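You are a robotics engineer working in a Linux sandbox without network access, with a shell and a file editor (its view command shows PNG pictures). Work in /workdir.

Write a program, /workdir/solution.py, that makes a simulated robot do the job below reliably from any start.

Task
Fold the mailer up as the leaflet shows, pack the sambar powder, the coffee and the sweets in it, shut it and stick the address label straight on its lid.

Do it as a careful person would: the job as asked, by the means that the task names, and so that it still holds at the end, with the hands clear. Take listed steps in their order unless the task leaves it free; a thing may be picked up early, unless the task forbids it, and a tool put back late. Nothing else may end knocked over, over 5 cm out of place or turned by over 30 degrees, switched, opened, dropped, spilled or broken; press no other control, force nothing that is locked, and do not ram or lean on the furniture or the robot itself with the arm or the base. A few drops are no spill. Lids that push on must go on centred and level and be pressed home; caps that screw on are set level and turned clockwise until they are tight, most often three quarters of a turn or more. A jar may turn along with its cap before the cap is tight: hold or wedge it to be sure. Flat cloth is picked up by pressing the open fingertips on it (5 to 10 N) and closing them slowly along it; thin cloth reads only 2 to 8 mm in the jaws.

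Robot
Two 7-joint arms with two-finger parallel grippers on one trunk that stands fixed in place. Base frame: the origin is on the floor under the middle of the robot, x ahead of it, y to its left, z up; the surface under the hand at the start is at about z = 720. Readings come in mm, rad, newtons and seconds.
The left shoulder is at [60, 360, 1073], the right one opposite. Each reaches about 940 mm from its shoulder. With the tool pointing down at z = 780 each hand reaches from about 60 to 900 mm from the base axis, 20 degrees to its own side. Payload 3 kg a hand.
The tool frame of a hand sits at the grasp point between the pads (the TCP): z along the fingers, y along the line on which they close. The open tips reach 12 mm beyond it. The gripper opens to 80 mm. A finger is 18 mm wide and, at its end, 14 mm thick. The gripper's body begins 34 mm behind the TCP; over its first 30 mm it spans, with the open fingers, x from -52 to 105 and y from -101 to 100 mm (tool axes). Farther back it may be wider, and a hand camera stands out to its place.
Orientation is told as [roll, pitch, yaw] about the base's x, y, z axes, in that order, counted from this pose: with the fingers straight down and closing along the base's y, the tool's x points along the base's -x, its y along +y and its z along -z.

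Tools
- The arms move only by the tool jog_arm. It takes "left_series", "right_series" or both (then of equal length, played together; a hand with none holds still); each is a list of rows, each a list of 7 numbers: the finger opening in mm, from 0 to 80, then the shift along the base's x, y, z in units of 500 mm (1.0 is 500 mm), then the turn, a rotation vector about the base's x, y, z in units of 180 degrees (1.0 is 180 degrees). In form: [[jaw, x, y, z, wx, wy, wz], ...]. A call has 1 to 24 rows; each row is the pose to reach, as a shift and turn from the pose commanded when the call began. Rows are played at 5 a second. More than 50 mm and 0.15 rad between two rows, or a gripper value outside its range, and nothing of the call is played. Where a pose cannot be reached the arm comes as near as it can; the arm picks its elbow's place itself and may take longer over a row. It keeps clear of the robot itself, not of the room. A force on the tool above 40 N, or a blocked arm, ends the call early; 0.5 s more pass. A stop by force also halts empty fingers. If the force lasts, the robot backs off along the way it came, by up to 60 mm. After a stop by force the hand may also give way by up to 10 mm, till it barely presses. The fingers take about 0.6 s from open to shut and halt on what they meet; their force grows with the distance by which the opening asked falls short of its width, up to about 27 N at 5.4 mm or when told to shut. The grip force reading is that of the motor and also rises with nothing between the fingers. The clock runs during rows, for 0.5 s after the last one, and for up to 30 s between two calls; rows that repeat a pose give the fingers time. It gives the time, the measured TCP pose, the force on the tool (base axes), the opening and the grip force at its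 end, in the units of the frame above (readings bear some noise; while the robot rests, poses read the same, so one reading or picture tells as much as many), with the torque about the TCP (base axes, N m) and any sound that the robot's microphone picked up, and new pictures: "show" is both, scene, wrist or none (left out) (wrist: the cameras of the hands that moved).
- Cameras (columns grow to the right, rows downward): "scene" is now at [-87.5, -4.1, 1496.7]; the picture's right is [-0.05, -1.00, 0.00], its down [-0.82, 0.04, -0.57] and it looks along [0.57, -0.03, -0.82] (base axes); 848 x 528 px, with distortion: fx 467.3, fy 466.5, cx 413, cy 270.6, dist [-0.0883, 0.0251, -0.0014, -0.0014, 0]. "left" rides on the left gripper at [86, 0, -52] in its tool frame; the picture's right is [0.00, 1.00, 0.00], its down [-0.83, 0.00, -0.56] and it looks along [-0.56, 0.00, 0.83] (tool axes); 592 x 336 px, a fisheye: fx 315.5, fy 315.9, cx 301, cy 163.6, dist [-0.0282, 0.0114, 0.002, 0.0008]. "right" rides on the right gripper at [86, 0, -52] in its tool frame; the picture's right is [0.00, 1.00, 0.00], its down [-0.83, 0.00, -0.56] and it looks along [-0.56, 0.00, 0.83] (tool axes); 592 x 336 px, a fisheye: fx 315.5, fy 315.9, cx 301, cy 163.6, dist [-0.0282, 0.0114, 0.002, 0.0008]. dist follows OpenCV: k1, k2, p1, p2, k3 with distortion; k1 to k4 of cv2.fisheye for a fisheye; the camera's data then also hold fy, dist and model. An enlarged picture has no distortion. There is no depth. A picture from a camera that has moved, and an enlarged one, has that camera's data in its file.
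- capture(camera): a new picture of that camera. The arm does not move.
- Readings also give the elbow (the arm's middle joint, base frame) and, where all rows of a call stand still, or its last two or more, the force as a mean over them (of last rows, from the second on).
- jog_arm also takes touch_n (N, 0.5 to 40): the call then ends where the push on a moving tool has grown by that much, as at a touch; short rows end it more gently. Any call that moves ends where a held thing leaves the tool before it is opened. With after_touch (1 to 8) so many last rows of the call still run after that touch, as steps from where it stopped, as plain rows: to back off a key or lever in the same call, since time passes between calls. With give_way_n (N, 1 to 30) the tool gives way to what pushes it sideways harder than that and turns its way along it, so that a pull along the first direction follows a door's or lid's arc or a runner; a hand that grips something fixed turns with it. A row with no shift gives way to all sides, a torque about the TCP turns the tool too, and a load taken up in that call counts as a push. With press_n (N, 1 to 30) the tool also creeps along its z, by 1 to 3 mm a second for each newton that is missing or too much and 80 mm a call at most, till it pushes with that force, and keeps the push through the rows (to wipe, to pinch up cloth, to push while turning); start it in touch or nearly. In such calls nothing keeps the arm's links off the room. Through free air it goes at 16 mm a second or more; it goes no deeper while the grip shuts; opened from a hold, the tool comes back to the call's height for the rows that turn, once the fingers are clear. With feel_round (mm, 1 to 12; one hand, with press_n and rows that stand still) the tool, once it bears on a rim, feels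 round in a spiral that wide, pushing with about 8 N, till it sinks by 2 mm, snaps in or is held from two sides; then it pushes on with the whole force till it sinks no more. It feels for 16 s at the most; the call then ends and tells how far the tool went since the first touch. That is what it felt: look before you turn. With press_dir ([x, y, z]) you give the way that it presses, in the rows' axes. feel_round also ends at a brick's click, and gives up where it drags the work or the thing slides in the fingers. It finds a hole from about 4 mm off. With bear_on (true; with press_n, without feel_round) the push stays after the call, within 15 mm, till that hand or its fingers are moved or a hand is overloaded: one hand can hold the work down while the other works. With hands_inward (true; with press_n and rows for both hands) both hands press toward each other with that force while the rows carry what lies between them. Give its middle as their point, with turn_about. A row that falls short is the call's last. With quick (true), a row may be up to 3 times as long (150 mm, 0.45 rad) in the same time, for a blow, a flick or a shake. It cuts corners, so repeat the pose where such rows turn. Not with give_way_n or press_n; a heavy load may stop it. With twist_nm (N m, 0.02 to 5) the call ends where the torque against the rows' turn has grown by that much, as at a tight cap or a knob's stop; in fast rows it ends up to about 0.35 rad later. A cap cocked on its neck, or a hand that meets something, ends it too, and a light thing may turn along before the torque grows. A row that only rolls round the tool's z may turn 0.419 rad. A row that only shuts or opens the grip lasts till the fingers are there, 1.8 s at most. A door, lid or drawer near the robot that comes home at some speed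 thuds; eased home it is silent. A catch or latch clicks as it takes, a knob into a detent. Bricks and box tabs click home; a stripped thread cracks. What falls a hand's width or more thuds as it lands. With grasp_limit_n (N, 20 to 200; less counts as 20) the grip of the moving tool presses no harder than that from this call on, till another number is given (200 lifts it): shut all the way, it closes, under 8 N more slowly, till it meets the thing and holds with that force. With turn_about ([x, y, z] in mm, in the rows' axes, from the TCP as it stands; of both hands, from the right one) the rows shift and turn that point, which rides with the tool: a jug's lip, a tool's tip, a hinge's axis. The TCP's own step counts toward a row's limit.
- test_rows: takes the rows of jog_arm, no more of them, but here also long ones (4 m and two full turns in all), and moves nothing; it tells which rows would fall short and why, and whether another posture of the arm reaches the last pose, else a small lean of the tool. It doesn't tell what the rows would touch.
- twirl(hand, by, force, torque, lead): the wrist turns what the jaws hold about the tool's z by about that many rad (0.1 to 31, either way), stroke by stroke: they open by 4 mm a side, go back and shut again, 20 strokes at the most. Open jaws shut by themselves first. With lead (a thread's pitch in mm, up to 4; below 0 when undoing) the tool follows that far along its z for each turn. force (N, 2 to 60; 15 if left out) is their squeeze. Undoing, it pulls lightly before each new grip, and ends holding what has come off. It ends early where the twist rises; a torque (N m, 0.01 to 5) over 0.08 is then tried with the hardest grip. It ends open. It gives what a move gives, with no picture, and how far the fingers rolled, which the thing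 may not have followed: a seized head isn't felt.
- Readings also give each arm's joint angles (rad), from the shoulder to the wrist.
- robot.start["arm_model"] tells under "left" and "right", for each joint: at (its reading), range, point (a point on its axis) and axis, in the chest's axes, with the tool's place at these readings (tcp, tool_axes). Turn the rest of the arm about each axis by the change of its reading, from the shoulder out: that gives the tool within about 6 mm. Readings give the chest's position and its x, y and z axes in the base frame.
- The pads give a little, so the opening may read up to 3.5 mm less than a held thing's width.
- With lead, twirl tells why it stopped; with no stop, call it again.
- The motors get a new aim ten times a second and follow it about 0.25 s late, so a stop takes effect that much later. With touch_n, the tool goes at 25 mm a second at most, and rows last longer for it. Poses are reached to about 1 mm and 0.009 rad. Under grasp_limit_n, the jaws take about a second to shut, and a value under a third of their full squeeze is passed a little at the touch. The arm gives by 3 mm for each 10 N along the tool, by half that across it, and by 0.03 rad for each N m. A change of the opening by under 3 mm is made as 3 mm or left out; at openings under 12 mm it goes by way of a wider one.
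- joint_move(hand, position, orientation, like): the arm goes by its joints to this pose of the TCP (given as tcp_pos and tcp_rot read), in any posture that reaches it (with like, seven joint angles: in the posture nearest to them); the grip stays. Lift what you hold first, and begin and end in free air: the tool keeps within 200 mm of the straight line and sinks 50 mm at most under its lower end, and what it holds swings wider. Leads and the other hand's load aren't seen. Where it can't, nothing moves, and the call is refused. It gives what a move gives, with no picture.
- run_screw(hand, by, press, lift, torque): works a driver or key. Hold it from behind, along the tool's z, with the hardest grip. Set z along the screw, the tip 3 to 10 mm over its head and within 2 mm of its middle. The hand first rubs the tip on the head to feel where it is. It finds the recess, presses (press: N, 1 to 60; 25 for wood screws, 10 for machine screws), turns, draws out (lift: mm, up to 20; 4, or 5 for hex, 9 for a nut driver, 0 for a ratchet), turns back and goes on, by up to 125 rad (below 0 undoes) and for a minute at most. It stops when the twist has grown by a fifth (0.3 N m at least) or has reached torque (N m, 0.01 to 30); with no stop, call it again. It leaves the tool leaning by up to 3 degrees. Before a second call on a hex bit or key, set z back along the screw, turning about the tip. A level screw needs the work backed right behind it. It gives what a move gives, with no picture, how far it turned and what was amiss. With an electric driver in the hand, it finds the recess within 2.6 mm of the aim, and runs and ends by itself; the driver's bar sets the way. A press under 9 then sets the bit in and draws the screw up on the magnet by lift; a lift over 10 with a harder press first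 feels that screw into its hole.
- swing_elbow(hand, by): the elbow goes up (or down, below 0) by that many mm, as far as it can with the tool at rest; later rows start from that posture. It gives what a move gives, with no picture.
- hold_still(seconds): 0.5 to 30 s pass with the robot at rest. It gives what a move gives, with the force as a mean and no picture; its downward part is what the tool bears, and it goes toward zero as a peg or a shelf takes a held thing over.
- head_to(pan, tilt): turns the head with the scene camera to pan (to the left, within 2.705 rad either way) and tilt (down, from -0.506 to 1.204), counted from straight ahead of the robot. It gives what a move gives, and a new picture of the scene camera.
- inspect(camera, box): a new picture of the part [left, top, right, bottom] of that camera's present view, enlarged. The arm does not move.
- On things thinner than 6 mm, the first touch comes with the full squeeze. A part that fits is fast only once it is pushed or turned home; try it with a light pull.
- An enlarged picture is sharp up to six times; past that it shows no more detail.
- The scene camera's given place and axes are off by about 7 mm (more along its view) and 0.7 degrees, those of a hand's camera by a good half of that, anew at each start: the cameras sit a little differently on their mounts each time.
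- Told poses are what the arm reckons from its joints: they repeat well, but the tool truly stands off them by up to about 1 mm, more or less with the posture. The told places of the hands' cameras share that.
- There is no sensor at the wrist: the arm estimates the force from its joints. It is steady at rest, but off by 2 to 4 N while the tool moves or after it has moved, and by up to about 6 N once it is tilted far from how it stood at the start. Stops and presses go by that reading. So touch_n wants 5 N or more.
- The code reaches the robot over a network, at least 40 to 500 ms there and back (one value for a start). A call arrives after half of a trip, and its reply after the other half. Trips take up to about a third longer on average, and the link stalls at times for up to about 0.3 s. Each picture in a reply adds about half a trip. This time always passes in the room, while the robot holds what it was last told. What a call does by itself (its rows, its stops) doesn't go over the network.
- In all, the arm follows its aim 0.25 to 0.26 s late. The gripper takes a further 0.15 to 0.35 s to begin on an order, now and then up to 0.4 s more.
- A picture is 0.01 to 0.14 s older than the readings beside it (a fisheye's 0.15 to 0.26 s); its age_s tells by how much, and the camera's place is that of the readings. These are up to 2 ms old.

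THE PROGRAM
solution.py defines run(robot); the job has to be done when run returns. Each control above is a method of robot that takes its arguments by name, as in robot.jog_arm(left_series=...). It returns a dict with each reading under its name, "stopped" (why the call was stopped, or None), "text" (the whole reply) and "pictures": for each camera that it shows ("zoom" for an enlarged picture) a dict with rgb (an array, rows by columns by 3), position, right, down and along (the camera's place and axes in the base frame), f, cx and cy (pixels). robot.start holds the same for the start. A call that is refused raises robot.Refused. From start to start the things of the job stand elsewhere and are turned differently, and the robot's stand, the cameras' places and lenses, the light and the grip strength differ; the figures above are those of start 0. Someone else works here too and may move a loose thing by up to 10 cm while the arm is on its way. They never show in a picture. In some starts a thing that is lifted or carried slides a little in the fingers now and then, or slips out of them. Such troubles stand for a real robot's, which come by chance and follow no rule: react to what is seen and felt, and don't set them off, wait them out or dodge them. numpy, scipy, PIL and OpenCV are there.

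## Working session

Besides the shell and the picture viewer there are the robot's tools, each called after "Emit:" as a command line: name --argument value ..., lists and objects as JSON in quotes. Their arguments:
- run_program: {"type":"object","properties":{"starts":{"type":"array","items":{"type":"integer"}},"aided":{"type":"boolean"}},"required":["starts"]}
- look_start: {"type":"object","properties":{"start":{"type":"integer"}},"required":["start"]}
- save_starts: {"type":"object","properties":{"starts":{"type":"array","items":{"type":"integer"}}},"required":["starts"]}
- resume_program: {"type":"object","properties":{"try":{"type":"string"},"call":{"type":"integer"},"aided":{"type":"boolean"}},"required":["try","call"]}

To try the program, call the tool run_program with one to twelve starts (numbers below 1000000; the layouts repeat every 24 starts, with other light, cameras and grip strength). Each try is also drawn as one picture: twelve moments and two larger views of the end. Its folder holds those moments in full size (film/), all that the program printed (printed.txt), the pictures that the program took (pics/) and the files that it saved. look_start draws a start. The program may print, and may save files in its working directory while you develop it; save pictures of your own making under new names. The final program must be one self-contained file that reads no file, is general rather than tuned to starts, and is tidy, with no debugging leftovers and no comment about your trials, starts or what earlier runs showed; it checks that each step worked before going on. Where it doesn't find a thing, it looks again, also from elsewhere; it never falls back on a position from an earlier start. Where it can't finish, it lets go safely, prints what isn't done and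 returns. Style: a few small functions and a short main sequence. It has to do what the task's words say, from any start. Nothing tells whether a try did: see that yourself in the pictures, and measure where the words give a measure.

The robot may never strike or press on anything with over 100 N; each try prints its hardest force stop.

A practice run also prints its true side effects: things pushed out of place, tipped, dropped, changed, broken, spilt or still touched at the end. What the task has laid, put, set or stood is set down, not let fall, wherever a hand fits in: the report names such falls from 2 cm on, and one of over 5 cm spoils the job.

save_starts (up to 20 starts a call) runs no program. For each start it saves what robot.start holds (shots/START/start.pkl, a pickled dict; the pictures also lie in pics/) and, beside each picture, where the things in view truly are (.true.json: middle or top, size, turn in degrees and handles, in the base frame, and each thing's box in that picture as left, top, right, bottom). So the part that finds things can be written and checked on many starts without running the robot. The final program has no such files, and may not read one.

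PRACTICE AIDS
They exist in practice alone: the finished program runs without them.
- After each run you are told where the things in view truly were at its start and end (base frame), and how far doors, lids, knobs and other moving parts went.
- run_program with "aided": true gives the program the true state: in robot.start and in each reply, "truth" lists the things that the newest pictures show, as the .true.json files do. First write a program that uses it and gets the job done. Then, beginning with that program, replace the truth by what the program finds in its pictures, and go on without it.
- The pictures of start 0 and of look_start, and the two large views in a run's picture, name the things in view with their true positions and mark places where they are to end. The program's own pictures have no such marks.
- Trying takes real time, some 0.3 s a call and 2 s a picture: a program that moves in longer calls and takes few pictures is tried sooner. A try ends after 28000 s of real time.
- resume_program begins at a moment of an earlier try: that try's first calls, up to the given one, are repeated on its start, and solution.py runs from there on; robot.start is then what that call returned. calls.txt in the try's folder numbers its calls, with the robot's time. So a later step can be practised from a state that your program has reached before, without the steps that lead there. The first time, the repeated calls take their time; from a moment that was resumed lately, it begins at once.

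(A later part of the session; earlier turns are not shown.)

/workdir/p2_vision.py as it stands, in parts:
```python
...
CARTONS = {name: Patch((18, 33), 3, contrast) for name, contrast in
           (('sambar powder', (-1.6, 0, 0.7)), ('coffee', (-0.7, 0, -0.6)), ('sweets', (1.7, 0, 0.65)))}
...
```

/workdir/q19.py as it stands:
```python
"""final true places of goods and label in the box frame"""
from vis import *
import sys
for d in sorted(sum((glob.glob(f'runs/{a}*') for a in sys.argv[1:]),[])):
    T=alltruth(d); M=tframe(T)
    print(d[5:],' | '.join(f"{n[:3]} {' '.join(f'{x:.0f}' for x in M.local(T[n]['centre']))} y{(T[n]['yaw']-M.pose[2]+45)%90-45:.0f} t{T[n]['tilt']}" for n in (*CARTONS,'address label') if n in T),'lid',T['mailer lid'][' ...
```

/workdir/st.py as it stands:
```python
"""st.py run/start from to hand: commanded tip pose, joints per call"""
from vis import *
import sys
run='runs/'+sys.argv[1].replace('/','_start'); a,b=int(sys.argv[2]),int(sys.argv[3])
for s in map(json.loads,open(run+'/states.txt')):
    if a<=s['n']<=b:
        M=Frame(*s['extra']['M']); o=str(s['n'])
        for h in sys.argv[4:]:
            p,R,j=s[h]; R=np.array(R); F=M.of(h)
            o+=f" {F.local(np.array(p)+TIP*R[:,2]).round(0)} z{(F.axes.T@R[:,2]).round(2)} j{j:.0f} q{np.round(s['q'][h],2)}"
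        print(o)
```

Emit:
run_program --starts '[26,29,32,27,51,33,34,35]' --aided true

```text
start 26: the program ran to its end; ended at 820 s after 461 calls; force stops 1, the hardest at 40 N; side effects: none; picture: runs/088_start26/film.png
truly, at the start (base frame, mm): mailer middle [481.0, 63.0, 721.0], turned -83.0 degrees; sambar powder middle [364.0, 361.0, 738.0], turned 4.0 degrees; mailer inside top [485.0, 63.0, 723.0], turned -83.0 degrees; coffee middle [353.0, 446.0, 738.0], turned 8.0 degrees; sweets middle [342.0, 530.0, 738.0], turned 12.0 degrees; address label middle [490.0, -301.0, 795.0], turned -78.0 degrees; mailer right lid wing middle [667.0, -24.0, 721.0], turned to 0.0 degrees (shut 90.0, open 0.0); mailer right back ear middle [581.0, -40.0, 721.0], turned to 0.0 degrees (shut 90.0, open 0.0); mailer lid middle [655.0, 83.0, 721.0], turned to -0.0 degrees (shut 90.0, open 0.0); mailer back wall middle [569.0, 73.0, 721.0], turned to -0.0 degrees (shut 90.0, open 0.0); mailer right outer wall middle [496.0, -64.0, 721.0], turned to -0.0 degrees (shut 90.0, open 0.0); parcel goods board middle [353.0, 446.0, 724.0], turned 8.0 degrees; mailer right wall top middle [500.0, -102.0, 721.0], turned to 0.0 degrees (shut 90.0, open 0.0); mailer tuck flap middle [738.0, 92.0, 721.0], turned to -0.0 degrees (shut 90.0, open 0.0); mailer right inner wall middle [504.0, -139.0, 721.0], turned to 0.0 degrees (shut 90.0, open 0.0); mailer left lid wing middle [643.0, 190.0, 721.0], turned to 0.0 degrees (shut 90.0, open 0.0)
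truly, at the end (base frame, mm): mailer middle [499.0, 0.0, 721.0], turned -92.0 degrees; sambar powder middle [371.0, 381.0, 738.0], turned 7.0 degrees; mailer inside top [503.0, 0.0, 723.0], turned -92.0 degrees; coffee middle [357.0, 424.0, 738.0], turned 7.0 degrees; sweets middle [342.0, 530.0, 738.0], turned 12.0 degrees; address label middle [490.0, -301.0, 795.0], turned -78.0 degrees; mailer left lid wing middle [557.0, 106.0, 843.0], turned to 1.1 degrees (shut 90.0, open 0.0); mailer right lid wing middle [551.0, -109.0, 843.0], turned to 0.0 degrees (shut 90.0, open 0.0); mailer tuck flap middle [555.0, -1.0, 926.0], turned to 1.4 degrees (shut 90.0, open 0.0); mailer right wall top middle [496.0, -90.0, 791.0], turned to 88.2 degrees (shut 90.0, open 0.0); mailer left wall top middle [502.0, 91.0, 791.0], turned to 88.5 degrees (shut 90.0, open 0.0); label feeder middle [530.0, -292.0, 757.0], turned -78.0 degrees; mailer right outer wall middle [496.0, -93.0, 756.0], turned to 89.6 degrees (shut 90.0, open 0.0); mailer left outer wall middle [502.0, 94.0, 756.0], turned to 89.6 degrees (shut 90.0, open 0.0); mailer right front ear middle [466.0, -89.0, 755.0], turned to 89.5 degrees (shut 90.0, open 0.0); mailer left front ear middle [472.0, 92.0, 755.0], turned to 89.5 degrees (shut 90.0, open 0.0)
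truly, parts that move: mailer right lid wing turns from 90 (shut) to 0 (open) degrees: 0 at the start, 0 to 0 on the way, 0 at the end; mailer right back ear turns from 90 (shut) to 0 (open) degrees: 0 at the start, -19 to 158.3 on the way, 89.5 at the end; mailer lid turns from 90 (shut) to 0 (open) degrees: -0 at the start, -0.2 to 10.6 on the way, -0.2 at the end; mailer back wall turns from 90 (shut) to 0 (open) degrees: -0 at the start, -0.1 to 144.6 on the way, 89.4 at the end; mailer right outer wall turns from 90 (shut) to 0 (open) degrees: -0 at the start, -0.4 to 90.4 on the way, 89.6 at the end; mailer right wall top turns from 90 (shut) to 0 (open) degrees: 0 at the start, -0.1 to 99.1 on the way, 88.2 at the end; mailer tuck flap turns from 90 (shut) to 0 (open) degrees: -0 at the start, -0 to 5.7 on the way, 1.4 at the end; mailer right inner wall turns from 90 (shut) to 0 (open) degrees: 0 at the start, -0.1 to 105.7 on the way, 91.2 at the end

start 29: the program ran to its end; ended at 973 s after 580 calls; force stops 0; side effects: parcel sweet was dropped, not set down; sweets was let fall 7 cm into its place; picture: runs/088_start29/film.png
truly, at the start (base frame, mm): mailer middle [489.0, -22.0, 721.0], turned -83.0 degrees; sambar powder middle [494.0, 397.0, 738.0], turned -135.0 degrees; mailer inside top [493.0, -22.0, 723.0], turned -83.0 degrees; coffee middle [558.0, 342.0, 738.0], turned -131.0 degrees; sweets middle [623.0, 287.0, 738.0], turned -127.0 degrees; address label middle [505.0, -467.0, 795.0], turned -46.0 degrees; mailer right back ear middle [590.0, -124.0, 721.0], turned to 0.0 degrees (shut 90.0, open 0.0); mailer right wall top middle [510.0, -187.0, 721.0], turned to 0.0 degrees (shut 90.0, open 0.0);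 mailer right outer wall middle [505.0, -149.0, 721.0], turned to -0.0 degrees (shut 90.0, open 0.0); mailer right inner wall middle [515.0, -224.0, 721.0], turned to 0.0 degrees (shut 90.0, open 0.0); mailer right lid wing middle [677.0, -107.0, 721.0], turned to 0.0 degrees (shut 90.0, open 0.0); mailer back wall middle [577.0, -11.0, 721.0], turned to -0.0 degrees (shut 90.0, open 0.0); mailer right front ear middle [417.0, -146.0, 721.0], turned to -0.0 degrees (shut 90.0, open 0.0); mailer lid middle [663.0, 0.0, 721.0], turned to -0.0 degrees (shut 90.0, open 0.0); mailer left inner wall middle [464.0, 179.0, 721.0], turned to 0.0 degrees (shut 90.0, open 0.0); mailer front wall middle [402.0, -34.0, 721.0], turned to 0.0 degrees (shut 90.0, open 0.0)
truly, at the end (base frame, mm): mailer middle [511.0, -35.0, 721.0], turned -92.0 degrees; sambar powder middle [500.0, -75.0, 732.0], turned 178.0 degrees; mailer inside top [515.0, -35.0, 723.0], turned -92.0 degrees; coffee middle [515.0, 13.0, 732.0], turned 178.0 degrees; sweets middle [409.0, 11.0, 729.0], turned 179.0 degrees; address label middle [505.0, -467.0, 795.0], turned -46.0 degrees; mailer left lid wing middle [569.0, 71.0, 843.0], turned to 1.1 degrees (shut 90.0, open 0.0); mailer right lid wing middle [562.0, -144.0, 843.0], turned to 0.0 degrees (shut 90.0, open 0.0); mailer tuck flap middle [565.0, -37.0, 926.0], turned to 1.4 degrees (shut 90.0, open 0.0); mailer left wall top middle [514.0, 55.0, 791.0], turned to 87.8 degrees (shut 90.0, open 0.0); mailer right wall top middle [508.0, -125.0, 791.0], turned to 89.8 degrees (shut 90.0, open 0.0); mailer left outer wall middle [514.0, 59.0, 756.0], turned to 89.6 degrees (shut 90.0, open 0.0); mailer right outer wall middle [508.0, -128.0, 756.0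], turned to 89.6 degrees (shut 90.0, open 0.0); mailer left front ear middle [484.0, 56.0, 754.0], turned to 89.5 degrees (shut 90.0, open 0.0); mailer right front ear middle [478.0, -124.0, 754.0], turned to 89.5 degrees (shut 90.0, open 0.0); mailer left inner wall middle [514.0, 51.0, 757.0], turned to 91.6 degrees (shut 90.0, open 0.0)
truly, parts that move: mailer right back ear turns from 90 (shut) to 0 (open) degrees: 0 at the start, -20.4 to 158 on the way, 89.5 at the end; mailer right wall top turns from 90 (shut) to 0 (open) degrees: 0 at the start, 0 to 99.2 on the way, 89.8 at the end; mailer right outer wall turns from 90 (shut) to 0 (open) degrees: -0 at the start, -0.4 to 90.4 on the way, 89.6 at the end; mailer right inner wall turns from 90 (shut) to 0 (open) degrees: 0 at the start, 0 to 100.8 on the way, 89.6 at the end; mailer right lid wing turns from 90 (shut) to 0 (open) degrees: 0 at the start, 0 to 0 on the way, 0 at the end; mailer back wall turns from 90 (shut) to 0 (open) degrees: -0 at the start, -0 to 145.2 on the way, 89.5 at the end; mailer right front ear turns from 90 (shut) to 0 (open) degrees: -0 at the start, -0 to 151 on the way, 89.5 at the end; mailer lid turns from 90 (shut) to 0 (open) degrees: -0 at the start, -0 to 10.3 on the way, 0.6 at the end

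start 32: the program ran to its end; ended at 951 s after 530 calls; force stops 0; side effects: parcel coffee was dropped, not set down; coffee was let fall 5 cm into its place; picture: runs/088_start32/film.png
truly, at the start (base frame, mm): mailer middle [456.0, 125.0, 721.0], turned -134.0 degrees; sambar powder middle [611.0, 497.0, 738.0], turned 73.0 degrees; mailer inside top [459.0, 122.0, 723.0], turned -134.0 degrees; coffee middle [528.0, 516.0, 738.0], turned 77.0 degrees; sweets middle [445.0, 535.0, 738.0], turned 81.0 degrees; address label middle [441.0, -204.0, 795.0], turned -112.0 degrees; mailer back wall middle [520.0, 63.0, 721.0], turned to -0.0 degrees (shut 90.0, open 0.0); mailer lid middle [582.0, 3.0, 721.0], turned to -0.0 degrees (shut 90.0, open 0.0); mailer left back ear middle [598.0, 146.0, 721.0], turned to 0.0 degrees (shut 90.0, open 0.0); mailer left lid wing middle [657.0, 80.0, 721.0], turned to 0.0 degrees (shut 90.0, open 0.0); mailer right back ear middle [439.0, -18.0, 721.0], turned to 0.0 degrees (shut 90.0, open 0.0); parcel goods board middle [528.0, 516.0, 724.0], turned 77.0 degrees; mailer left outer wall middle [545.0, 217.0, 721.0], turned to -0.0 degrees (shut 90.0, open 0.0); mailer right lid wing middle [507.0, -74.0, 721.0], turned to 0.0 degrees (shut 90.0, open 0.0); mailer left wall top middle [572.0, 244.0, 721.0], turned to 0.0 degrees (shut 90.0, open 0.0); mailer right outer wall middle [367.0, 33.0, 721.0], turned to -0.0 degrees (shut 90.0, open 0.0)
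truly, at the end (base frame, mm): mailer middle [541.0, 27.0, 721.0], turned -98.0 degrees; sambar powder middle [535.0, -21.0, 732.0], turned -4.0 degrees; mailer inside top [545.0, 26.0, 723.0], turned -98.0 degrees; coffee middle [565.0, 66.0, 755.0], turned 172.0 degrees; sweets middle [445.0, 535.0, 738.0], turned 81.0 degrees; address label middle [441.0, -204.0, 795.0], turned -112.0 degrees; mailer right lid wing middle [581.0, -87.0, 843.0], turned to 0.0 degrees (shut 90.0, open 0.0); mailer left lid wing middle [610.0, 126.0, 843.0], turned to 1.1 degrees (shut 90.0, open 0.0); label feeder middle [479.0, -219.0, 757.0], turned -112.0 degrees; mailer tuck flap middle [595.0, 19.0, 926.0], turned to 1.3 degrees (shut 90.0, open 0.0); mailer right wall top middle [529.0, -62.0, 791.0], turned to 88.4 degrees (shut 90.0, open 0.0); mailer left wall top middle [554.0, 116.0, 791.0], turned to 89.1 degrees (shut 90.0, open 0.0); mailer right outer wall middle [528.0, -66.0, 756.0], turned to 89.6 degrees (shut 90.0, open 0.0); mailer left outer wall middle [554.0, 120.0, 756.0], turned to 89.6 degrees (shut 90.0, open 0.0); mailer right front ear middle [499.0, -58.0, 754.0], turned to 89.5 degrees (shut 90.0, open 0.0); mailer right inner wall middle [529.0, -59.0, 757.0], turned to 91.0 degrees (shut 90.0, open 0.0)
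truly, parts that move: mailer back wall turns from 90 (shut) to 0 (open) degrees: -0 at the start, -0.1 to 145 on the way, 89.6 at the end; mailer lid turns from 90 (shut) to 0 (open) degrees: -0 at the start, -0 to 10.8 on the way, 0 at the end; mailer left back ear turns from 90 (shut) to 0 (open) degrees: 0 at the start, -19.8 to 144.8 on the way, 89.5 at the end; mailer left lid wing turns from 90 (shut) to 0 (open) degrees: 0 at the start, 0 to 1.3 on the way, 1.1 at the end; mailer right back ear turns from 90 (shut) to 0 (open) degrees: 0 at the start, -19.8 to 158 on the way, 89.5 at the end; mailer left outer wall turns from 90 (shut) to 0 (open) degrees: -0 at the start, -0 to 90.4 on the way, 89.6 at the end; mailer right lid wing turns from 90 (shut) to 0 (open) degrees: 0 at the start, 0 to 0 on the way, 0 at the end; mailer left wall top turns from 90 (shut) to 0 (open) degrees: 0 at the start, -0.3 to 94.1 on the way, 89.1 at the end

start 27: the program ran to its end; ended at 457 s after 234 calls; force stops 0; side effects: none; picture: runs/088_start27/film.png
truly, at the start (base frame, mm): mailer middle [375.0, 193.0, 721.0], turned -90.0 degrees; sambar powder middle [432.0, 492.0, 738.0], turned -36.0 degrees; mailer inside top [379.0, 193.0, 723.0], turned -90.0 degrees; coffee middle [478.0, 563.0, 738.0], turned -32.0 degrees; sweets middle [524.0, 635.0, 738.0], turned -28.0 degrees; address label middle [338.0, -176.0, 795.0], turned -120.0 degrees; mailer right back ear middle [463.0, 80.0, 721.0], turned to 0.0 degrees (shut 90.0, open 0.0); mailer right lid wing middle [551.0, 87.0, 721.0], turned to 0.0 degrees (shut 90.0, open 0.0); mailer right outer wall middle [376.0, 65.0, 721.0], turned to -0.0 degrees (shut 90.0, open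 0.0); mailer right wall top middle [376.0, 27.0, 721.0], turned to 0.0 degrees (shut 90.0, open 0.0); mailer right inner wall middle [376.0, -10.0, 721.0], turned to 0.0 degrees (shut 90.0, open 0.0); mailer back wall middle [463.0, 194.0, 721.0], turned to -0.0 degrees (shut 90.0, open 0.0); mailer lid middle [550.0, 195.0, 721.0], turned to -0.0 degrees (shut 90.0, open 0.0); mailer right front ear middle [288.0, 79.0, 721.0], turned to -0.0 degrees (shut 90.0, open 0.0); parcel goods board middle [478.0, 563.0, 724.0], turned -32.0 degrees; mailer tuck flap middle [633.0, 195.0, 721.0], turned to -0.0 degrees (shut 90.0, open 0.0)
truly, at the end (base frame, mm): mailer middle [477.0, 197.0, 745.0], turned -86.0 degrees; sambar powder middle [406.0, 508.0, 738.0], turned -44.0 degrees; mailer inside top [482.0, 197.0, 744.0], turned -86.0 degrees; coffee middle [460.0, 573.0, 738.0], turned -41.0 degrees; sweets middle [515.0, 637.0, 738.0], turned -37.0 degrees; address label middle [338.0, -176.0, 795.0], turned -120.0 degrees; mailer left front ear middle [427.0, 308.0, 800.0], turned to -0.5 degrees (shut 90.0, open 0.0); mailer right front ear middle [441.0, 81.0, 800.0], turned to -0.1 degrees (shut 90.0, open 0.0); mailer left inner wall middle [465.0, 400.0, 745.0], turned to 0.2 degrees (shut 90.0, open 0.0); mailer left wall top middle [467.0, 363.0, 745.0], turned to 0.1 degrees (shut 90.0, open 0.0); mailer left outer wall middle [470.0, 325.0, 745.0], turned to 0.1 degrees (shut 90.0, open 0.0); mailer right inner wall middle [490.0, -6.0, 745.0], turned to -0.1 degrees (shut 90.0, open 0.0); mailer right wall top middle [487.0, 31.0, 745.0], turned to 0.0 degrees (shut 90.0, open 0.0); label feeder middle [373.0, -196.0, 757.0], turned -120.0 degrees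; mailer right outer wall middle [485.0, 69.0, 745.0], turned to 0.0 degrees (shut 90.0, open 0.0); mailer front wall middle [434.0, 194.0, 801.0], turned to 74.7 degrees (shut 90.0, open 0.0)
truly, parts that move: mailer right back ear turns from 90 (shut) to 0 (open) degrees: 0 at the start, 0 to 0 on the way, -0 at the end; mailer right lid wing turns from 90 (shut) to 0 (open) degrees: 0 at the start, -1.8 to 0.2 on the way, -1.5 at the end; mailer right outer wall turns from 90 (shut) to 0 (open) degrees: -0 at the start, -0.1 to 0.5 on the way, 0 at the end; mailer right wall top turns from 90 (shut) to 0 (open) degrees: 0 at the start, 0 to 0.2 on the way, 0 at the end; mailer right inner wall turns from 90 (shut) to 0 (open) degrees: 0 at the start, -0.1 to 0 on the way, -0.1 at the end; mailer back wall turns from 90 (shut) to 0 (open) degrees: -0 at the start, -0.1 to 62 on the way, 25 at the end; mailer lid turns from 90 (shut) to 0 (open) degrees: -0 at the start, -1 to 10.7 on the way, 0.7 at the end; mailer right front ear turns from 90 (shut) to 0 (open) degrees: -0 at the start, -0.1 to -0 on the way, -0.1 at the end

start 51: the program ran to its end; ended at 508 s after 240 calls; force stops 0; side effects: none; picture: runs/088_start51/film.png
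truly, at the start (base frame, mm): mailer middle [375.0, 193.0, 721.0], turned -90.0 degrees; sambar powder middle [432.0, 492.0, 738.0], turned -36.0 degrees; mailer inside top [379.0, 193.0, 723.0], turned -90.0 degrees; coffee middle [478.0, 563.0, 738.0], turned -32.0 degrees; sweets middle [524.0, 635.0, 738.0], turned -28.0 degrees; address label middle [338.0, -176.0, 795.0], turned -120.0 degrees; mailer right back ear middle [463.0, 80.0, 721.0], turned to 0.0 degrees (shut 90.0, open 0.0); mailer right lid wing middle [551.0, 87.0, 721.0], turned to 0.0 degrees (shut 90.0, open 0.0); mailer right outer wall middle [376.0, 65.0, 721.0], turned to -0.0 degrees (shut 90.0, open 0.0); mailer right wall top middle [376.0, 27.0, 721.0], turned to 0.0 degrees (shut 90.0, open 0.0); mailer right inner wall middle [376.0, -10.0, 721.0], turned to 0.0 degrees (shut 90.0, open 0.0); mailer back wall middle [463.0, 194.0, 721.0], turned to -0.0 degrees (shut 90.0, open 0.0); mailer lid middle [550.0, 195.0, 721.0], turned to -0.0 degrees (shut 90.0, open 0.0); parcel goods board middle [478.0, 563.0, 724.0], turned -32.0 degrees; mailer right front ear middle [288.0, 79.0, 721.0], turned to -0.0 degrees (shut 90.0, open 0.0); mailer tuck flap middle [633.0, 195.0, 721.0], turned to -0.0 degrees (shut 90.0, open 0.0)
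truly, at the end (base frame, mm): mailer middle [472.0, 193.0, 744.0], turned -84.0 degrees; sambar powder middle [431.0, 494.0, 738.0], turned -37.0 degrees; mailer inside top [476.0, 194.0, 743.0], turned -84.0 degrees; coffee middle [477.0, 565.0, 738.0], turned -33.0 degrees; sweets middle [523.0, 636.0, 738.0], turned -29.0 degrees; address label middle [338.0, -176.0, 795.0], turned -120.0 degrees; mailer left front ear middle [417.0, 302.0, 798.0], turned to -0.0 degrees (shut 90.0, open 0.0); mailer right front ear middle [442.0, 75.0, 798.0], turned to -0.1 degrees (shut 90.0, open 0.0); mailer left inner wall middle [450.0, 395.0, 747.0], turned to 1.3 degrees (shut 90.0, open 0.0); mailer left wall top middle [454.0, 358.0, 745.0], turned to 1.2 degrees (shut 90.0, open 0.0); mailer left outer wall middle [458.0, 320.0, 744.0], turned to 0.9 degrees (shut 90.0, open 0.0); mailer right inner wall middle [495.0, -9.0, 745.0], turned to 0.4 degrees (shut 90.0, open 0.0); mailer right wall top middle [490.0, 28.0, 744.0], turned to 0.5 degrees (shut 90.0, open 0.0); label feeder middle [373.0, -196.0, 757.0], turned -120.0 degrees; mailer right outer wall middle [486.0, 66.0, 744.0], turned to 0.3 degrees (shut 90.0, open 0.0); mailer front wall middle [429.0, 189.0, 799.0], turned to 78.2 degrees (shut 90.0, open 0.0)
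truly, parts that move: mailer right back ear turns from 90 (shut) to 0 (open) degrees: 0 at the start, 0 to 0 on the way, -0 at the end; mailer right lid wing turns from 90 (shut) to 0 (open) degrees: 0 at the start, 0 to 0.4 on the way, 0.4 at the end; mailer right outer wall turns from 90 (shut) to 0 (open) degrees: -0 at the start, -0 to 0.5 on the way, 0.3 at the end; mailer right wall top turns from 90 (shut) to 0 (open) degrees: 0 at the start, 0 to 0.5 on the way, 0.5 at the end; mailer right inner wall turns from 90 (shut) to 0 (open) degrees: 0 at the start, 0 to 0.4 on the way, 0.4 at the end; mailer back wall turns from 90 (shut) to 0 (open) degrees: -0 at the start, -0 to 61.7 on the way, 23.9 at the end; mailer lid turns from 90 (shut) to 0 (open) degrees: -0 at the start, -1 to 11 on the way, -0.6 at the end; mailer right front ear turns from 90 (shut) to 0 (open) degrees: -0 at the start, -0.1 to -0 on the way, -0.1 at the end

start 33: the program ran to its end; ended at 931 s after 522 calls; force stops 0; side effects: none; picture: runs/088_start33/film.png
truly, at the start (base frame, mm): mailer middle [430.0, 29.0, 721.0], turned -124.0 degrees; sambar powder middle [374.0, 379.0, 738.0], turned -27.0 degrees; mailer inside top [433.0, 27.0, 723.0], turned -124.0 degrees; coffee middle [407.0, 458.0, 738.0], turned -23.0 degrees; sweets middle [439.0, 536.0, 738.0], turned -19.0 degrees; address label middle [410.0, -296.0, 795.0], turned -67.0 degrees; mailer back wall middle [503.0, -21.0, 721.0], turned to -0.0 degrees (shut 90.0, open 0.0); parcel goods board middle [407.0, 458.0, 724.0], turned -23.0 degrees; mailer left back ear middle [566.0, 74.0, 721.0], turned to 0.0 degrees (shut 90.0, open 0.0); mailer lid middle [575.0, -69.0,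 721.0], turned to -0.0 degrees (shut 90.0, open 0.0); mailer left lid wing middle [635.0, 20.0, 721.0], turned to 0.0 degrees (shut 90.0, open 0.0); mailer left outer wall middle [502.0, 135.0, 721.0], turned to -0.0 degrees (shut 90.0, open 0.0); mailer right back ear middle [438.0, -114.0, 721.0], turned to 0.0 degrees (shut 90.0, open 0.0); mailer left wall top middle [523.0, 166.0, 721.0], turned to 0.0 degrees (shut 90.0, open 0.0); mailer right lid wing middle [515.0, -158.0, 721.0], turned to 0.0 degrees (shut 90.0, open 0.0); mailer front wall middle [357.0, 79.0, 721.0], turned to 0.0 degrees (shut 90.0, open 0.0)
truly, at the end (base frame, mm): mailer middle [508.0, -1.0, 721.0], turned -92.0 degrees; address label middle [510.0, -23.0, 790.0], turned -88.0 degrees; label feeder middle [447.0, -281.0, 757.0], turned -67.0 degrees; mailer left wall top middle [511.0, 89.0, 791.0], turned to 88.6 degrees (shut 90.0, open 0.0); mailer left outer wall middle [511.0, 93.0, 756.0], turned to 89.6 degrees (shut 90.0, open 0.0); mailer left front ear middle [481.0, 90.0, 755.0], turned to 89.5 degrees (shut 90.0, open 0.0); mailer left inner wall middle [511.0, 85.0, 757.0], turned to 90.8 degrees (shut 90.0, open 0.0); mailer left lid wing middle [513.0, 79.0, 763.0], turned to 94.3 degrees (shut 90.0, open 0.0); mailer right wall top middle [505.0, -91.0, 791.0], turned to 88.0 degrees (shut 90.0, open 0.0); mailer right outer wall middle [505.0, -94.0, 756.0], turned to 89.6 degrees (shut 90.0, open 0.0); mailer right front ear middle [475.0, -90.0, 755.0], turned to 89.5 degrees (shut 90.0, open 0.0); mailer right inner wall middle [505.0, -87.0, 757.0], turned to 91.4 degrees (shut 90.0, open 0.0); mailer right lid wing middle [507.0, -81.0, 763.0], turned to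 94.1 degrees (shut 90.0, open 0.0); mailer lid middle [509.0, -1.0, 788.0], turned to 91.5 degrees (shut 90.0, open 0.0); mailer front wall middle [454.0, 1.0, 756.0], turned to 89.3 degrees (shut 90.0, open 0.0); mailer tuck flap middle [457.0, 1.0, 755.0], turned to 88.1 degrees (shut 90.0, open 0.0)
truly, parts that move: mailer back wall turns from 90 (shut) to 0 (open) degrees: -0 at the start, -0 to 145.7 on the way, 91 at the end; mailer left back ear turns from 90 (shut) to 0 (open) degrees: 0 at the start, -21.8 to 144.5 on the way, 89.5 at the end; mailer lid turns from 90 (shut) to 0 (open) degrees: -0 at the start, -1.7 to 91.5 on the way, 91.5 at the end; mailer left lid wing turns from 90 (shut) to 0 (open) degrees: 0 at the start, 0 to 159.7 on the way, 94.3 at the end; mailer left outer wall turns from 90 (shut) to 0 (open) degrees: -0 at the start, -0 to 90.4 on the way, 89.6 at the end; mailer right back ear turns from 90 (shut) to 0 (open) degrees: 0 at the start, -21.8 to 157 on the way, 89.5 at the end; mailer left wall top turns from 90 (shut) to 0 (open) degrees: 0 at the start, -0.3 to 96.7 on the way, 88.6 at the end; mailer right lid wing turns from 90 (shut) to 0 (open) degrees: 0 at the start, 0 to 159.8 on the way, 94.1 at the end

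start 34: the program ran to its end; ended at 1091 s after 592 calls; force stops 10, the hardest at 64 N; side effects: none; picture: runs/088_start34/film.png
truly, at the start (base frame, mm): mailer middle [479.0, 59.0, 721.0], turned -159.0 degrees; sambar powder middle [450.0, 468.0, 738.0], turned -163.0 degrees; mailer inside top [481.0, 55.0, 723.0], turned -159.0 degrees; coffee middle [480.0, 389.0, 738.0], turned -159.0 degrees; sweets middle [511.0, 309.0, 738.0], turned -155.0 degrees; address label middle [507.0, -375.0, 795.0], turned -99.0 degrees; parcel goods board middle [480.0, 389.0, 724.0], turned -159.0 degrees; mailer back wall middle [510.0, -24.0, 721.0], turned to -0.0 degrees (shut 90.0, open 0.0); mailer lid middle [541.0, -106.0, 721.0], turned to -0.0 degrees (shut 90.0, open 0.0); mailer right back ear middle [403.0, -63.0, 721.0], turned to 0.0 degrees (shut 90.0, open 0.0); mailer right lid wing middle [440.0, -143.0, 721.0], turned to 0.0 degrees (shut 90.0, open 0.0); mailer right outer wall middle [359.0, 13.0, 721.0], turned to -0.0 degrees (shut 90.0, open 0.0); mailer tuck flap middle [570.0, -183.0, 721.0], turned to -0.0 degrees (shut 90.0, open 0.0); mailer left back ear middle [616.0, 17.0, 721.0], turned to 0.0 degrees (shut 90.0, open 0.0); mailer left lid wing middle [642.0, -67.0, 721.0], turned to 0.0 degrees (shut 90.0, open 0.0); mailer right wall top middle [324.0, 0.0, 721.0], turned to -0.0 degrees (shut 90.0, open 0.0)
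truly, at the end (base frame, mm): mailer middle [509.0, -2.0, 721.0], turned -91.0 degrees; sambar powder middle [508.0, -62.0, 732.0], turned 179.0 degrees; coffee middle [507.0, 46.0, 732.0], turned 178.0 degrees; sweets middle [507.0, -3.0, 732.0], turned 179.0 degrees; address label middle [507.0, -375.0, 795.0], turned -99.0 degrees; mailer left wall top middle [511.0, 88.0, 791.0], turned to 88.0 degrees (shut 90.0, open 0.0); mailer right wall top middle [507.0, -92.0, 791.0], turned to 88.3 degrees (shut 90.0, open 0.0); mailer left lid wing middle [509.0, 78.0, 776.0], turned to 94.3 degrees (shut 90.0, open 0.0); mailer right lid wing middle [505.0, -81.0, 776.0], turned to 96.1 degrees (shut 90.0, open 0.0); mailer left outer wall middle [511.0, 91.0, 756.0], turned to 89.6 degrees (shut 90.0, open 0.0); mailer right outer wall middle [506.0, -96.0, 756.0], turned to 89.6 degrees (shut 90.0, open 0.0); mailer left front ear middle [481.0, 89.0, 755.0], turned to 89.5 degrees (shut 90.0, open 0.0); mailer right front ear middle [477.0, -92.0, 755.0], turned to 89.5 degrees (shut 90.0, open 0.0); mailer left inner wall middle [511.0, 84.0, 757.0], turned to 91.4 degrees (shut 90.0, open 0.0); mailer right inner wall middle [507.0, -89.0, 757.0], turned to 91.1 degrees (shut 90.0, open 0.0); label feeder middle [547.0, -381.0, 757.0], turned -99.0 degrees
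truly, parts that move: mailer back wall turns from 90 (shut) to 0 (open) degrees: -0 at the start, -0 to 145.8 on the way, 90 at the end; mailer lid turns from 90 (shut) to 0 (open) degrees: -0 at the start, -1.7 to 79.1 on the way, 78.9 at the end; mailer right back ear turns from 90 (shut) to 0 (open) degrees: 0 at the start, -22 to 157.6 on the way, 89.5 at the end; mailer right lid wing turns from 90 (shut) to 0 (open) degrees: 0 at the start, 0 to 159.7 on the way, 96.1 at the end; mailer right outer wall turns from 90 (shut) to 0 (open) degrees: -0 at the start, -0.5 to 90.4 on the way, 89.6 at the end; mailer tuck flap turns from 90 (shut) to 0 (open) degrees: -0 at the start, -0 to 118.2 on the way, 99 at the end; mailer left back ear turns from 90 (shut) to 0 (open) degrees: 0 at the start, -22 to 145.6 on the way, 89.5 at the end; mailer left lid wing turns from 90 (shut) to 0 (open) degrees: 0 at the start, 0 to 159.8 on the way, 94.3 at the end

start 35: the program ran to its end; ended at 970 s after 521 calls; force stops 0; side effects: none; picture: runs/088_start35/film.png
truly, at the start (base frame, mm): mailer middle [465.0, 82.0, 721.0], turned -70.0 degrees; sambar powder middle [569.0, 499.0, 738.0], turned 116.0 degrees; mailer inside top [468.0, 83.0, 723.0], turned -70.0 degrees; coffee middle [496.0, 456.0, 738.0], turned 120.0 degrees; sweets middle [422.0, 414.0, 738.0], turned 124.0 degrees; address label middle [451.0, -233.0, 795.0], turned -107.0 degrees; parcel goods board middle [496.0, 456.0, 724.0], turned 120.0 degrees; mailer right back ear middle [585.0, 4.0, 721.0], turned to 0.0 degrees (shut 90.0, open 0.0); mailer right lid wing middle [666.0, 39.0, 721.0], turned to 0.0 degrees (shut 90.0, open 0.0); mailer back wall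 middle [548.0, 111.0, 721.0], turned to -0.0 degrees (shut 90.0, open 0.0); mailer lid middle [630.0, 141.0, 721.0], turned to -0.0 degrees (shut 90.0, open 0.0); mailer right outer wall middle [508.0, -39.0, 721.0], turned to -0.0 degrees (shut 90.0, open 0.0); mailer right wall top middle [521.0, -75.0, 721.0], turned to 0.0 degrees (shut 90.0, open 0.0); mailer right inner wall middle [533.0, -110.0, 721.0], turned to 0.0 degrees (shut 90.0, open 0.0); mailer tuck flap middle [708.0, 169.0, 721.0], turned to -0.0 degrees (shut 90.0, open 0.0); mailer left back ear middle [508.0, 218.0, 721.0], turned to 0.0 degrees (shut 90.0, open 0.0)
truly, at the end (base frame, mm): mailer middle [507.0, 12.0, 721.0], turned -91.0 degrees; address label middle [509.0, -11.0, 790.0], turned -88.0 degrees; label feeder middle [490.0, -245.0, 757.0], turned -107.0 degrees; mailer left wall top middle [508.0, 102.0, 791.0], turned to 88.4 degrees (shut 90.0, open 0.0); mailer left outer wall middle [508.0, 105.0, 756.0], turned to 89.6 degrees (shut 90.0, open 0.0); mailer left front ear middle [478.0, 102.0, 755.0], turned to 89.5 degrees (shut 90.0, open 0.0); mailer right wall top middle [505.0, -79.0, 791.0], turned to 88.4 degrees (shut 90.0, open 0.0); mailer left inner wall middle [508.0, 98.0, 757.0], turned to 91.0 degrees (shut 90.0, open 0.0); mailer left lid wing middle [510.0, 92.0, 763.0], turned to 93.4 degrees (shut 90.0, open 0.0); mailer right outer wall middle [505.0, -82.0, 756.0], turned to 89.6 degrees (shut 90.0, open 0.0); mailer right front ear middle [475.0, -78.0, 755.0], turned to 89.5 degrees (shut 90.0, open 0.0); mailer right inner wall middle [505.0, -75.0, 757.0], turned to 91.0 degrees (shut 90.0, open 0.0); mailer right lid wing middle [507.0, -69.0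, 763.0], turned to 94.1 degrees (shut 90.0, open 0.0); mailer lid middle [507.0, 12.0, 788.0], turned to 91.5 degrees (shut 90.0, open 0.0); mailer front wall middle [452.0, 13.0, 756.0], turned to 89.3 degrees (shut 90.0, open 0.0); mailer tuck flap middle [455.0, 12.0, 755.0], turned to 88.1 degrees (shut 90.0, open 0.0)
truly, parts that move: mailer right back ear turns from 90 (shut) to 0 (open) degrees: 0 at the start, -21.2 to 157.4 on the way, 89.5 at the end; mailer right lid wing turns from 90 (shut) to 0 (open) degrees: 0 at the start, 0 to 159.3 on the way, 94.1 at the end; mailer back wall turns from 90 (shut) to 0 (open) degrees: -0 at the start, -0 to 145.5 on the way, 91 at the end; mailer lid turns from 90 (shut) to 0 (open) degrees: -0 at the start, -1.9 to 91.5 on the way, 91.5 at the end; mailer right outer wall turns from 90 (shut) to 0 (open) degrees: -0 at the start, -0 to 90.4 on the way, 89.6 at the end; mailer right wall top turns from 90 (shut) to 0 (open) degrees: 0 at the start, -0.1 to 98.3 on the way, 88.4 at the end; mailer right inner wall turns from 90 (shut) to 0 (open) degrees: 0 at the start, -0.1 to 101.6 on the way, 91 at the end; mailer tuck flap turns from 90 (shut) to 0 (open) degrees: -0 at the start, -0 to 117.6 on the way, 88.1 at the end
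```

```bash
cd /workdir && ./ls_ 088 150 | head -70; grep -h slip runs/088*/log.txt; python3 q19.py 088
```

```text
== 088_start26
[171] ?LFE t=298 Q0.68 M(490 40 -94) LFE=87
[229] ? t=405 Q0.86 M(471 110 -98) ERR(0.5 -1.8 -0.1)
[259] ?RO t=466 Q0.78 M(471 111 -98) ERR(1.0 -1.8 -0.2) RO=44
  [301] >> Could not pack the sambar powder: the carton has moved
  [333] STOP stopped in row 1 (left hand): the force on the tool passed its limit at 40 N (the readings are from after the 
  [340] >> Could not pack the sambar powder: the carton has not come into the box
  [377] >> Could not pack the sambar powder: the carton has not come into the box
  [415] >> Could not pack the sambar powder: the carton has not come into the box
  [452] >> Could not pack the sambar powder: the carton has not come into the box
GAVE UP
== 088_start27
  [105] || right SHORT: (row 16: the arm would meet the other arm; short by 7.0 mm and 0.017 rad)
  [106] || right SHORT: (row 1: the arm would meet the other arm; short by 4.0 mm and 0.017 rad)
  [106] >> Could not fold the back wall: : (row 1: the arm would meet the other arm; short by 4.0 mm and 0.017 rad)
[121] b t=183 Q0.62 M(459 168 -97) TILT18 f=76 RFE=11/-0
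[128] ? t=210 Q0.72 M(459 167 -97) TILT6 f=96/84 b=12 RFE=-5 lq2=-0.5,q5=1.3
  [135] || right SHORT: (row 16: the arm would meet the other arm; short by 7.0 mm and 0.017 rad)
  [136] || right SHORT: (row 1: the arm would meet the other arm; short by 4.0 mm and 0.017 rad)
  [136] >> Could not fold the back wall: : (row 1: the arm would meet the other arm; short by 4.0 mm and 0.017 rad)
[151] b t=253 Q0.62 M(459 171 -98) ERR(0.7 3.0 -0.4) TILT21 f=74 b=-1 RFE=18/-0 LFE=16/-0
[158] ? t=280 Q0.70 M(460 172 -98) TILT6 f=97/84 b=15 t=-14 RFE=-6 LFE=-3 lq2=-0.5,q5=1.3
  [165] || right SHORT: (row 16: the arm would meet the other arm; short by 9.0 mm and 0.035 rad)
  [166] || right SHORT: (row 1: the arm would meet the other arm; short by 4.0 mm and 0.017 rad)
  [166] >> Could not fold the back wall: : (row 1: the arm would meet the other arm; short by 4.0 mm and 0.017 rad)
[182] b t=321 Q0.60 M(460 175 -98) ERR(0.6 2.4 0.2) TILT22 f=81 b=-1 t=1 RFE=14/-0 LFE=15/-0
[189] ? t=348 Q0.71 M(462 176 -98) TILT4 f=94/86 b=17 t=-23 RFE=-4 LFE=-3 LW=10 lq2=-0.5,q5=1.3
  [196] || right SHORT: (row 16: the arm would meet the other arm; short by 11.0 mm and 0.035 rad)
  [197] || right SHORT: (row 1: the arm would meet the other arm; short by 4.0 mm and 0.017 rad)
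  [197] >> Could not fold the back wall: : (row 1: the arm would meet the other arm; short by 4.0 mm and 0.017 rad)
[212] b t=390 Q0.57 M(462 180 -98) ERR(-0.1 2.2 0.3) TILT22 f=91 b=-1 t=-1 RFE=5 LFE=10/-0
[219] ? t=417 Q0.66 M(463 182 -98) b=124/24 LFE=-1 lq2=-0.4,q5=1.3
  [226] || right SHORT: (row 16: the arm would meet the other arm; short by 11.0 mm and 0.035 rad)
  [227] || right SHORT: (row 1: the arm would meet the other arm; short by 4.0 mm and 0.017 rad)
  [227] >> Could not fold the back wall: : (row 1: the arm would meet the other arm; short by 4.0 mm and 0.017 rad)
GAVE UP
== 088_start29
  [336] >> Could not pack the coffee: the carton has not come into the box
  [423] >> Could not pack the sweets: the carton has not come into the box
  [460] >> Could not pack the sweets: it is nowhere to be seen
  [497] >> Could not pack the sweets: it is nowhere to be seen
  [534] >> Could not pack the sweets: it is nowhere to be seen
  [571] >> Could not pack the sweets: it is nowhere to be seen
GAVE UP
== 088_start32
  [315] >> Could not pack the sambar powder: the carton has not come into the box
  [406] >> Could not pack the coffee: the carton has not come into the box
  [435] >> Could not pack the coffee: it is nowhere to be seen
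  [464] >> Could not pack the coffee: it is nowhere to be seen
  [493] >> Could not pack the coffee: it is nowhere to be seen
  [522] >> Could not pack the coffee: it is nowhere to be seen
GAVE UP
== 088_start33
[182] ?LO t=314 Q0.67 M(490 60 -94) LO=44
[259] ?RO t=457 Q0.77 M(471 171 -98) RO=45 RI=9/1
[500]  t=854 Q0.86 M(507 -1 -92) t=101/93
== 088_start34
  [262] STOP stopped in row 8 (right hand): the force on the tool passed its limit at 40 N (the readings are from after the
  [305] >> Could not pack the sambar powder: the carton has moved
  [337] STOP stopped in row 2 (left hand): the force on the tool passed its limit at 64 N (the readings are from after the 
  [341] STOP stopped in row 8 (left hand): the held thing left the tool; the commanded pose is now the measured one
[449] ? t=791 Q0.64 M(499 -3 -92)
  [504] >> Could not shut the lid: the lid panel stands at 79 degrees, not 90
  [524] STOP stopped in row 14 (right hand): the force on the tool passed its limit at 44 N (the readings are from after th
  [525] STOP stopped in row 4 (right hand): the force on the tool passed its limit at 43 N (the readings are from after the
  [525] >> Could not shut the lid: stopped in row 4 (right hand): the force on the tool passed its limit at 43 N (the readings are from after the stop
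[541] l,t t=987 Q0.92 M(506 -3 -91) t=92 RW=69/95 LW=85/94
  [544] STOP stopped in row 14 (right hand): the force on the tool passed its limit at 40 N (the readings are from after th
  [545] STOP stopped in row 4 (right hand): the force on the tool passed its limit at 44 N (the readings are from after the
  [545] >> Could not shut the lid: stopped in row 4 (right hand): the force on the tool passed its limit at 44 N (the readings are from after the stop
   [494] slip [ 0.9  4.1 -1.4 -1.   0.4]
   [502] slip [ 1.   3.9 -1.4 -0.9  0.3]
   [493] slip [-1.6  2.1 -1.2  0.3  0.5]
   [501] slip [-1.5  2.1 -1.3  0.2  0.5]
088_start26 sam -376 -141 18 y9 t0 | cof -419 -157 18 y9 t0 | swe -524 -175 18 y14 t0 | add 301 2 75 y14 t0 lid -0.2
088_start27 sam -307 -82 18 y-31 t0 | cof -382 -45 18 y-27 t0 | swe -458 -6 18 y-24 t0 | add 372 -73 75 y-22 t0 lid -0.0
088_start29 sam 40 -10 12 y0 t0 | cof -48 2 12 y0 t0 | swe -42 -104 9 y1 t0 | add 432 9 75 y-44 t0 lid 0.6
088_start32 sam 48 1 12 y4 t0 | cof -42 18 35 y0 t139 | swe -490 -166 18 y-1 t0 | add 243 -67 75 y-14 t0 lid 0.0
088_start33 sam 48 -1 12 y1 t0 | cof -48 -3 12 y0 t0 | swe 0 -3 12 y0 t0 | add 22 3 70 y4 t3 lid 86.8
088_start34 sam 61 0 12 y0 t0 | cof -48 -3 12 y-1 t0 | swe 1 -2 12 y0 t0 | add 372 5 75 y-8 t0 lid 0.2
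088_start35 sam 50 -1 12 y-1 t0 | cof -46 -2 12 y1 t0 | swe 1 -1 12 y0 t0 | add 23 2 70 y3 t3 lid 86.7
088_start51 sam -304 -9 18 y-43 t0 | cof -369 44 18 y-39 t0 | swe -435 97 18 y-35 t0 | add 353 -172 75 y-36 t0 lid -0.0
```

```bash
cd /workdir && export OMP_NUM_THREADS=1; sed -n '/## 6/,$p' runs/088_start26/log.txt | head -24 | cut -c1-120; sed -n '/## 6/,/## 7/p' runs/088_start34/log.txt | cut -c1-130; python3 - <<'E'
from vis import *
for s,a,b in ((26,285,345),(34,285,350)):
    last={}
    for l in map(json.loads,open(f'runs/088_start{s}/truth.txt')):
        for t in l['truth']:
            if t['name'] in CARTONS and a<l['n']<b:
                k=(t['centre'],t['yaw'],t['tilt'])
                if last.get(t['name'])!=k: print(s,l['n'],t['name'][:3],k); last[t['name']]=k
E
python3 st.py 088/26 296 301 left; python3 st.py 088/26 331 335 left; python3 st.py 088/34 301 305 left;  python3 st.py 088/34 334 342 left
```

```text
## 6 pack the sambar powder @280
[291]  t=521 Q0.88 M(500 0 -92)
   [295] sambar z27 0.90 err(0.4 -0.1 0.5) top27
   [298] sambar z27 0.98 err(0.4 -1.1 0.5) top27
   [301] sambar z18 0.55 err(-41.9 -11.0 -1.5) top27
   [301] sambar z23 0.55 err(-41.8 -3.5 -1.5) top27
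   [301] sambar z27 0.56 err(-43.2 2.3 -0.5) top27
  [301] >> Could not pack the sambar powder: the carton has moved
[321]  t=567 Q0.88 M(500 0 -92)
   [325] sambar z27 0.94 err(-0.6 -0.0 -0.5) top27
   [328] sambar z27 0.98 err(-0.6 -1.0 -0.5) top27
   [331] sambar z18 0.70 err(-0.7 -14.0 -1.0) top27
   [331] sambar z23 0.89 err(-0.5 -4.5 0.0) top27
   [331] sambar z27 0.96 err(-0.6 -0.0 -0.5) top27
  [333] STOP stopped in row 1 (left hand): the force on the tool passed its limit at 40 N (the readings are from after t
   [339] sambar z21 0.05 err(-441.0 -110.4 7.9) top27
  [340] >> Could not pack the sambar powder: the carton has not come into the box
[360]  t=630 Q0.88 M(500 0 -92)
   [364] sambar z27 0.93 err(0.3 -0.8 0.0) top27
   [367] sambar z27 0.98 err(0.3 -0.8 0.0) top27
   [370] sambar z18 0.69 err(0.4 -14.3 0.5) top27
   [370] sambar z23 0.88 err(0.3 -4.8 0.5) top27
   [370] sambar z27 0.97 err(0.3 -0.8 0.0) top27
   [376] sambar z21 0.04 err(-439.0 -109.4 7.9) top27
## 6 pack the sambar powder @284
[295]  t=547 Q0.92 M(500 0 -92)
   [299] sambar z27 0.96 err(-0.4 -0.1 0.0) top27
   [302] sambar z27 0.98 err(0.6 -1.1 0.0) top27
   [305] sambar z18 0.57 err(40.9 -14.0 1.0) top27
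   [305] sambar z23 0.56 err(41.2 -5.5 1.0) top27
   [305] sambar z27 0.57 err(42.1 1.0 1.0) top27
  [305] >> Could not pack the sambar powder: the carton has moved
[325]  t=593 Q0.90 M(499 0 -92)
   [329] sambar z27 0.96 err(-0.3 0.7 0.0) top27
   [332] sambar z27 0.97 err(-0.3 -0.3 0.0) top27
   [335] sambar z18 0.70 err(-0.4 -13.8 -0.5) top27
   [335] sambar z23 0.87 err(-0.3 -5.3 0.5) top27
   [335] sambar z27 0.95 err(-0.3 -0.3 0.0) top27
  [337] STOP stopped in row 2 (left hand): the force on the tool passed its limit at 64 N (the readings are from after the 
  [341] STOP stopped in row 8 (left hand): the held thing left the tool; the commanded pose is now the measured one
   [345] sambar z21 0.83 err(0.1 -1.8 -0.2) top21
## 7 pack the coffee @346
26 288 sam ([364.0, 361.0, 738.0], 4.0, 0)
26 288 cof ([353.0, 446.0, 738.0], 8.0, 0)
26 288 swe ([342.0, 530.0, 738.0], 12.0, 0)
26 301 sam ([369.0, 392.0, 738.0], 3.0, 0)
26 339 sam ([369.0, 393.0, 738.0], 7.0, 0)
26 339 cof ([355.0, 436.0, 738.0], 7.0, 0)
34 292 sam ([450.0, 468.0, 738.0], -163.0, 0)
34 292 cof ([480.0, 389.0, 738.0], -159.0, 0)
34 292 swe ([511.0, 309.0, 738.0], -155.0, 0)
34 305 sam ([461.0, 440.0, 738.0], -163.0, 0)
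34 345 sam ([499.0, -67.0, 732.0], 178.0, 0)
34 345 cof ([479.0, 388.0, 738.0], -162.0, 0)
34 345 swe ([511.0, 310.0, 738.0], -155.0, 0)
296 [ 356. -148.  105.] z[ 0.01  0.09 -1.  ] j72 q[ 1.97  0.7  -1.56  2.94  1.45  0.66 -0.87]
297 [ 356. -148.  105.] z[ 0.01  0.09 -1.  ] j72 q[ 1.97  0.7  -1.56  2.94  1.45  0.66 -0.87]
298 [ 356. -148.  105.] z[ 0.01  0.09 -1.  ] j72 q[ 1.97  0.7  -1.56  2.94  1.45  0.66 -0.87]
299 [ 356. -147.   50.] z[ 0.01  0.09 -1.  ] j72 q[ 1.64  0.72 -1.18  2.84  1.73  0.61 -1.08]
300 [ 356. -147.   50.] z[ 0.01  0.09 -1.  ] j72 q[ 1.64  0.72 -1.18  2.84  1.73  0.61 -1.08]
301 [ 356. -147.   50.] z[ 0.01  0.09 -1.  ] j72 q[ 1.64  0.72 -1.18  2.84  1.73  0.61 -1.08]
331 [ 387. -143.   50.] z[ 0.01  0.09 -1.  ] j72 q[ 1.48  0.66 -1.15  2.82  1.7   0.56 -1.18]
332 [ 386. -144.   18.] z[ 0.01  0.09 -1.  ] j72 q[ 1.4   0.75 -1.03  2.78  1.81  0.56 -1.23]
333 [ 390. -144.   26.] z[ 0.05  0.08 -1.  ] j52 q[ 1.41  0.75 -1.03  2.78  1.8   0.56 -1.22]
334 [ 386. -144.   18.] z[ 0.01  0.09 -1.  ] j52 q[ 1.4   0.74 -1.03  2.78  1.82  0.56 -1.25]
335 [ 386. -144.   18.] z[ 0.01  0.09 -1.  ] j0 q[ 1.4   0.74 -1.03  2.78  1.8   0.57 -1.24]
301 [466. -65. 105.] z[ 0.03  0.08 -1.  ] j72 q[ 1.27  0.63 -1.33  2.65  1.24  0.62 -0.83]
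302 [466. -65. 105.] z[ 0.03  0.08 -1.  ] j72 q[ 1.27  0.63 -1.33  2.65  1.24  0.62 -0.83]
303 [467. -64.  50.] z[ 0.03  0.08 -1.  ] j72 q[ 1.05  0.72 -1.06  2.58  1.47  0.58 -0.98]
304 [467. -64.  50.] z[ 0.03  0.08 -1.  ] j72 q[ 1.05  0.72 -1.06  2.58  1.47  0.58 -0.98]
305 [467. -64.  50.] z[ 0.03  0.08 -1.  ] j72 q[ 1.05  0.72 -1.06  2.58  1.47  0.58 -0.98]
334 [438. -52.  50.] z[ 0.03  0.08 -1.  ] j72 q[ 1.14  0.76 -1.07  2.57  1.48  0.6  -0.9 ]
335 [438. -52.  50.] z[ 0.03  0.08 -1.  ] j72 q[ 1.14  0.76 -1.07  2.57  1.48  0.6  -0.9 ]
336 [438. -52.  18.] z[ 0.03  0.08 -1.  ] j72 q[ 1.06  0.79 -0.99  2.53  1.57  0.61 -0.98]
337 [437. -50.  27.] z[-0.    0.09 -1.  ] j0 q[ 1.06  0.78 -0.99  2.53  1.56  0.61 -0.96]
338 [438. -52.  18.] z[ 0.03  0.08 -1.  ] j0 q[ 1.06  0.78 -0.98  2.53  1.57  0.6  -0.96]
339 [438. -52.  46.] z[ 0.03  0.08 -1.  ] j0 q[ 1.12  0.74 -1.04  2.56  1.48  0.58 -0.89]
340 [-41.   1.  50.] z[ 0.    0.09 -1.  ] j0 q[ 1.66  0.93 -0.9   2.    1.06  0.7   0.08]
341 [-46.   0.  20.] z[-0.29  0.09 -0.95] j0 q[ 1.45  0.84 -0.67  2.02  1.47  0.57 -0.34]
342 [-46.   1.  19.] z[-0.29  0.09 -0.95] j0 q[ 1.44  0.84 -0.67  2.02  1.48  0.57 -0.35]
```

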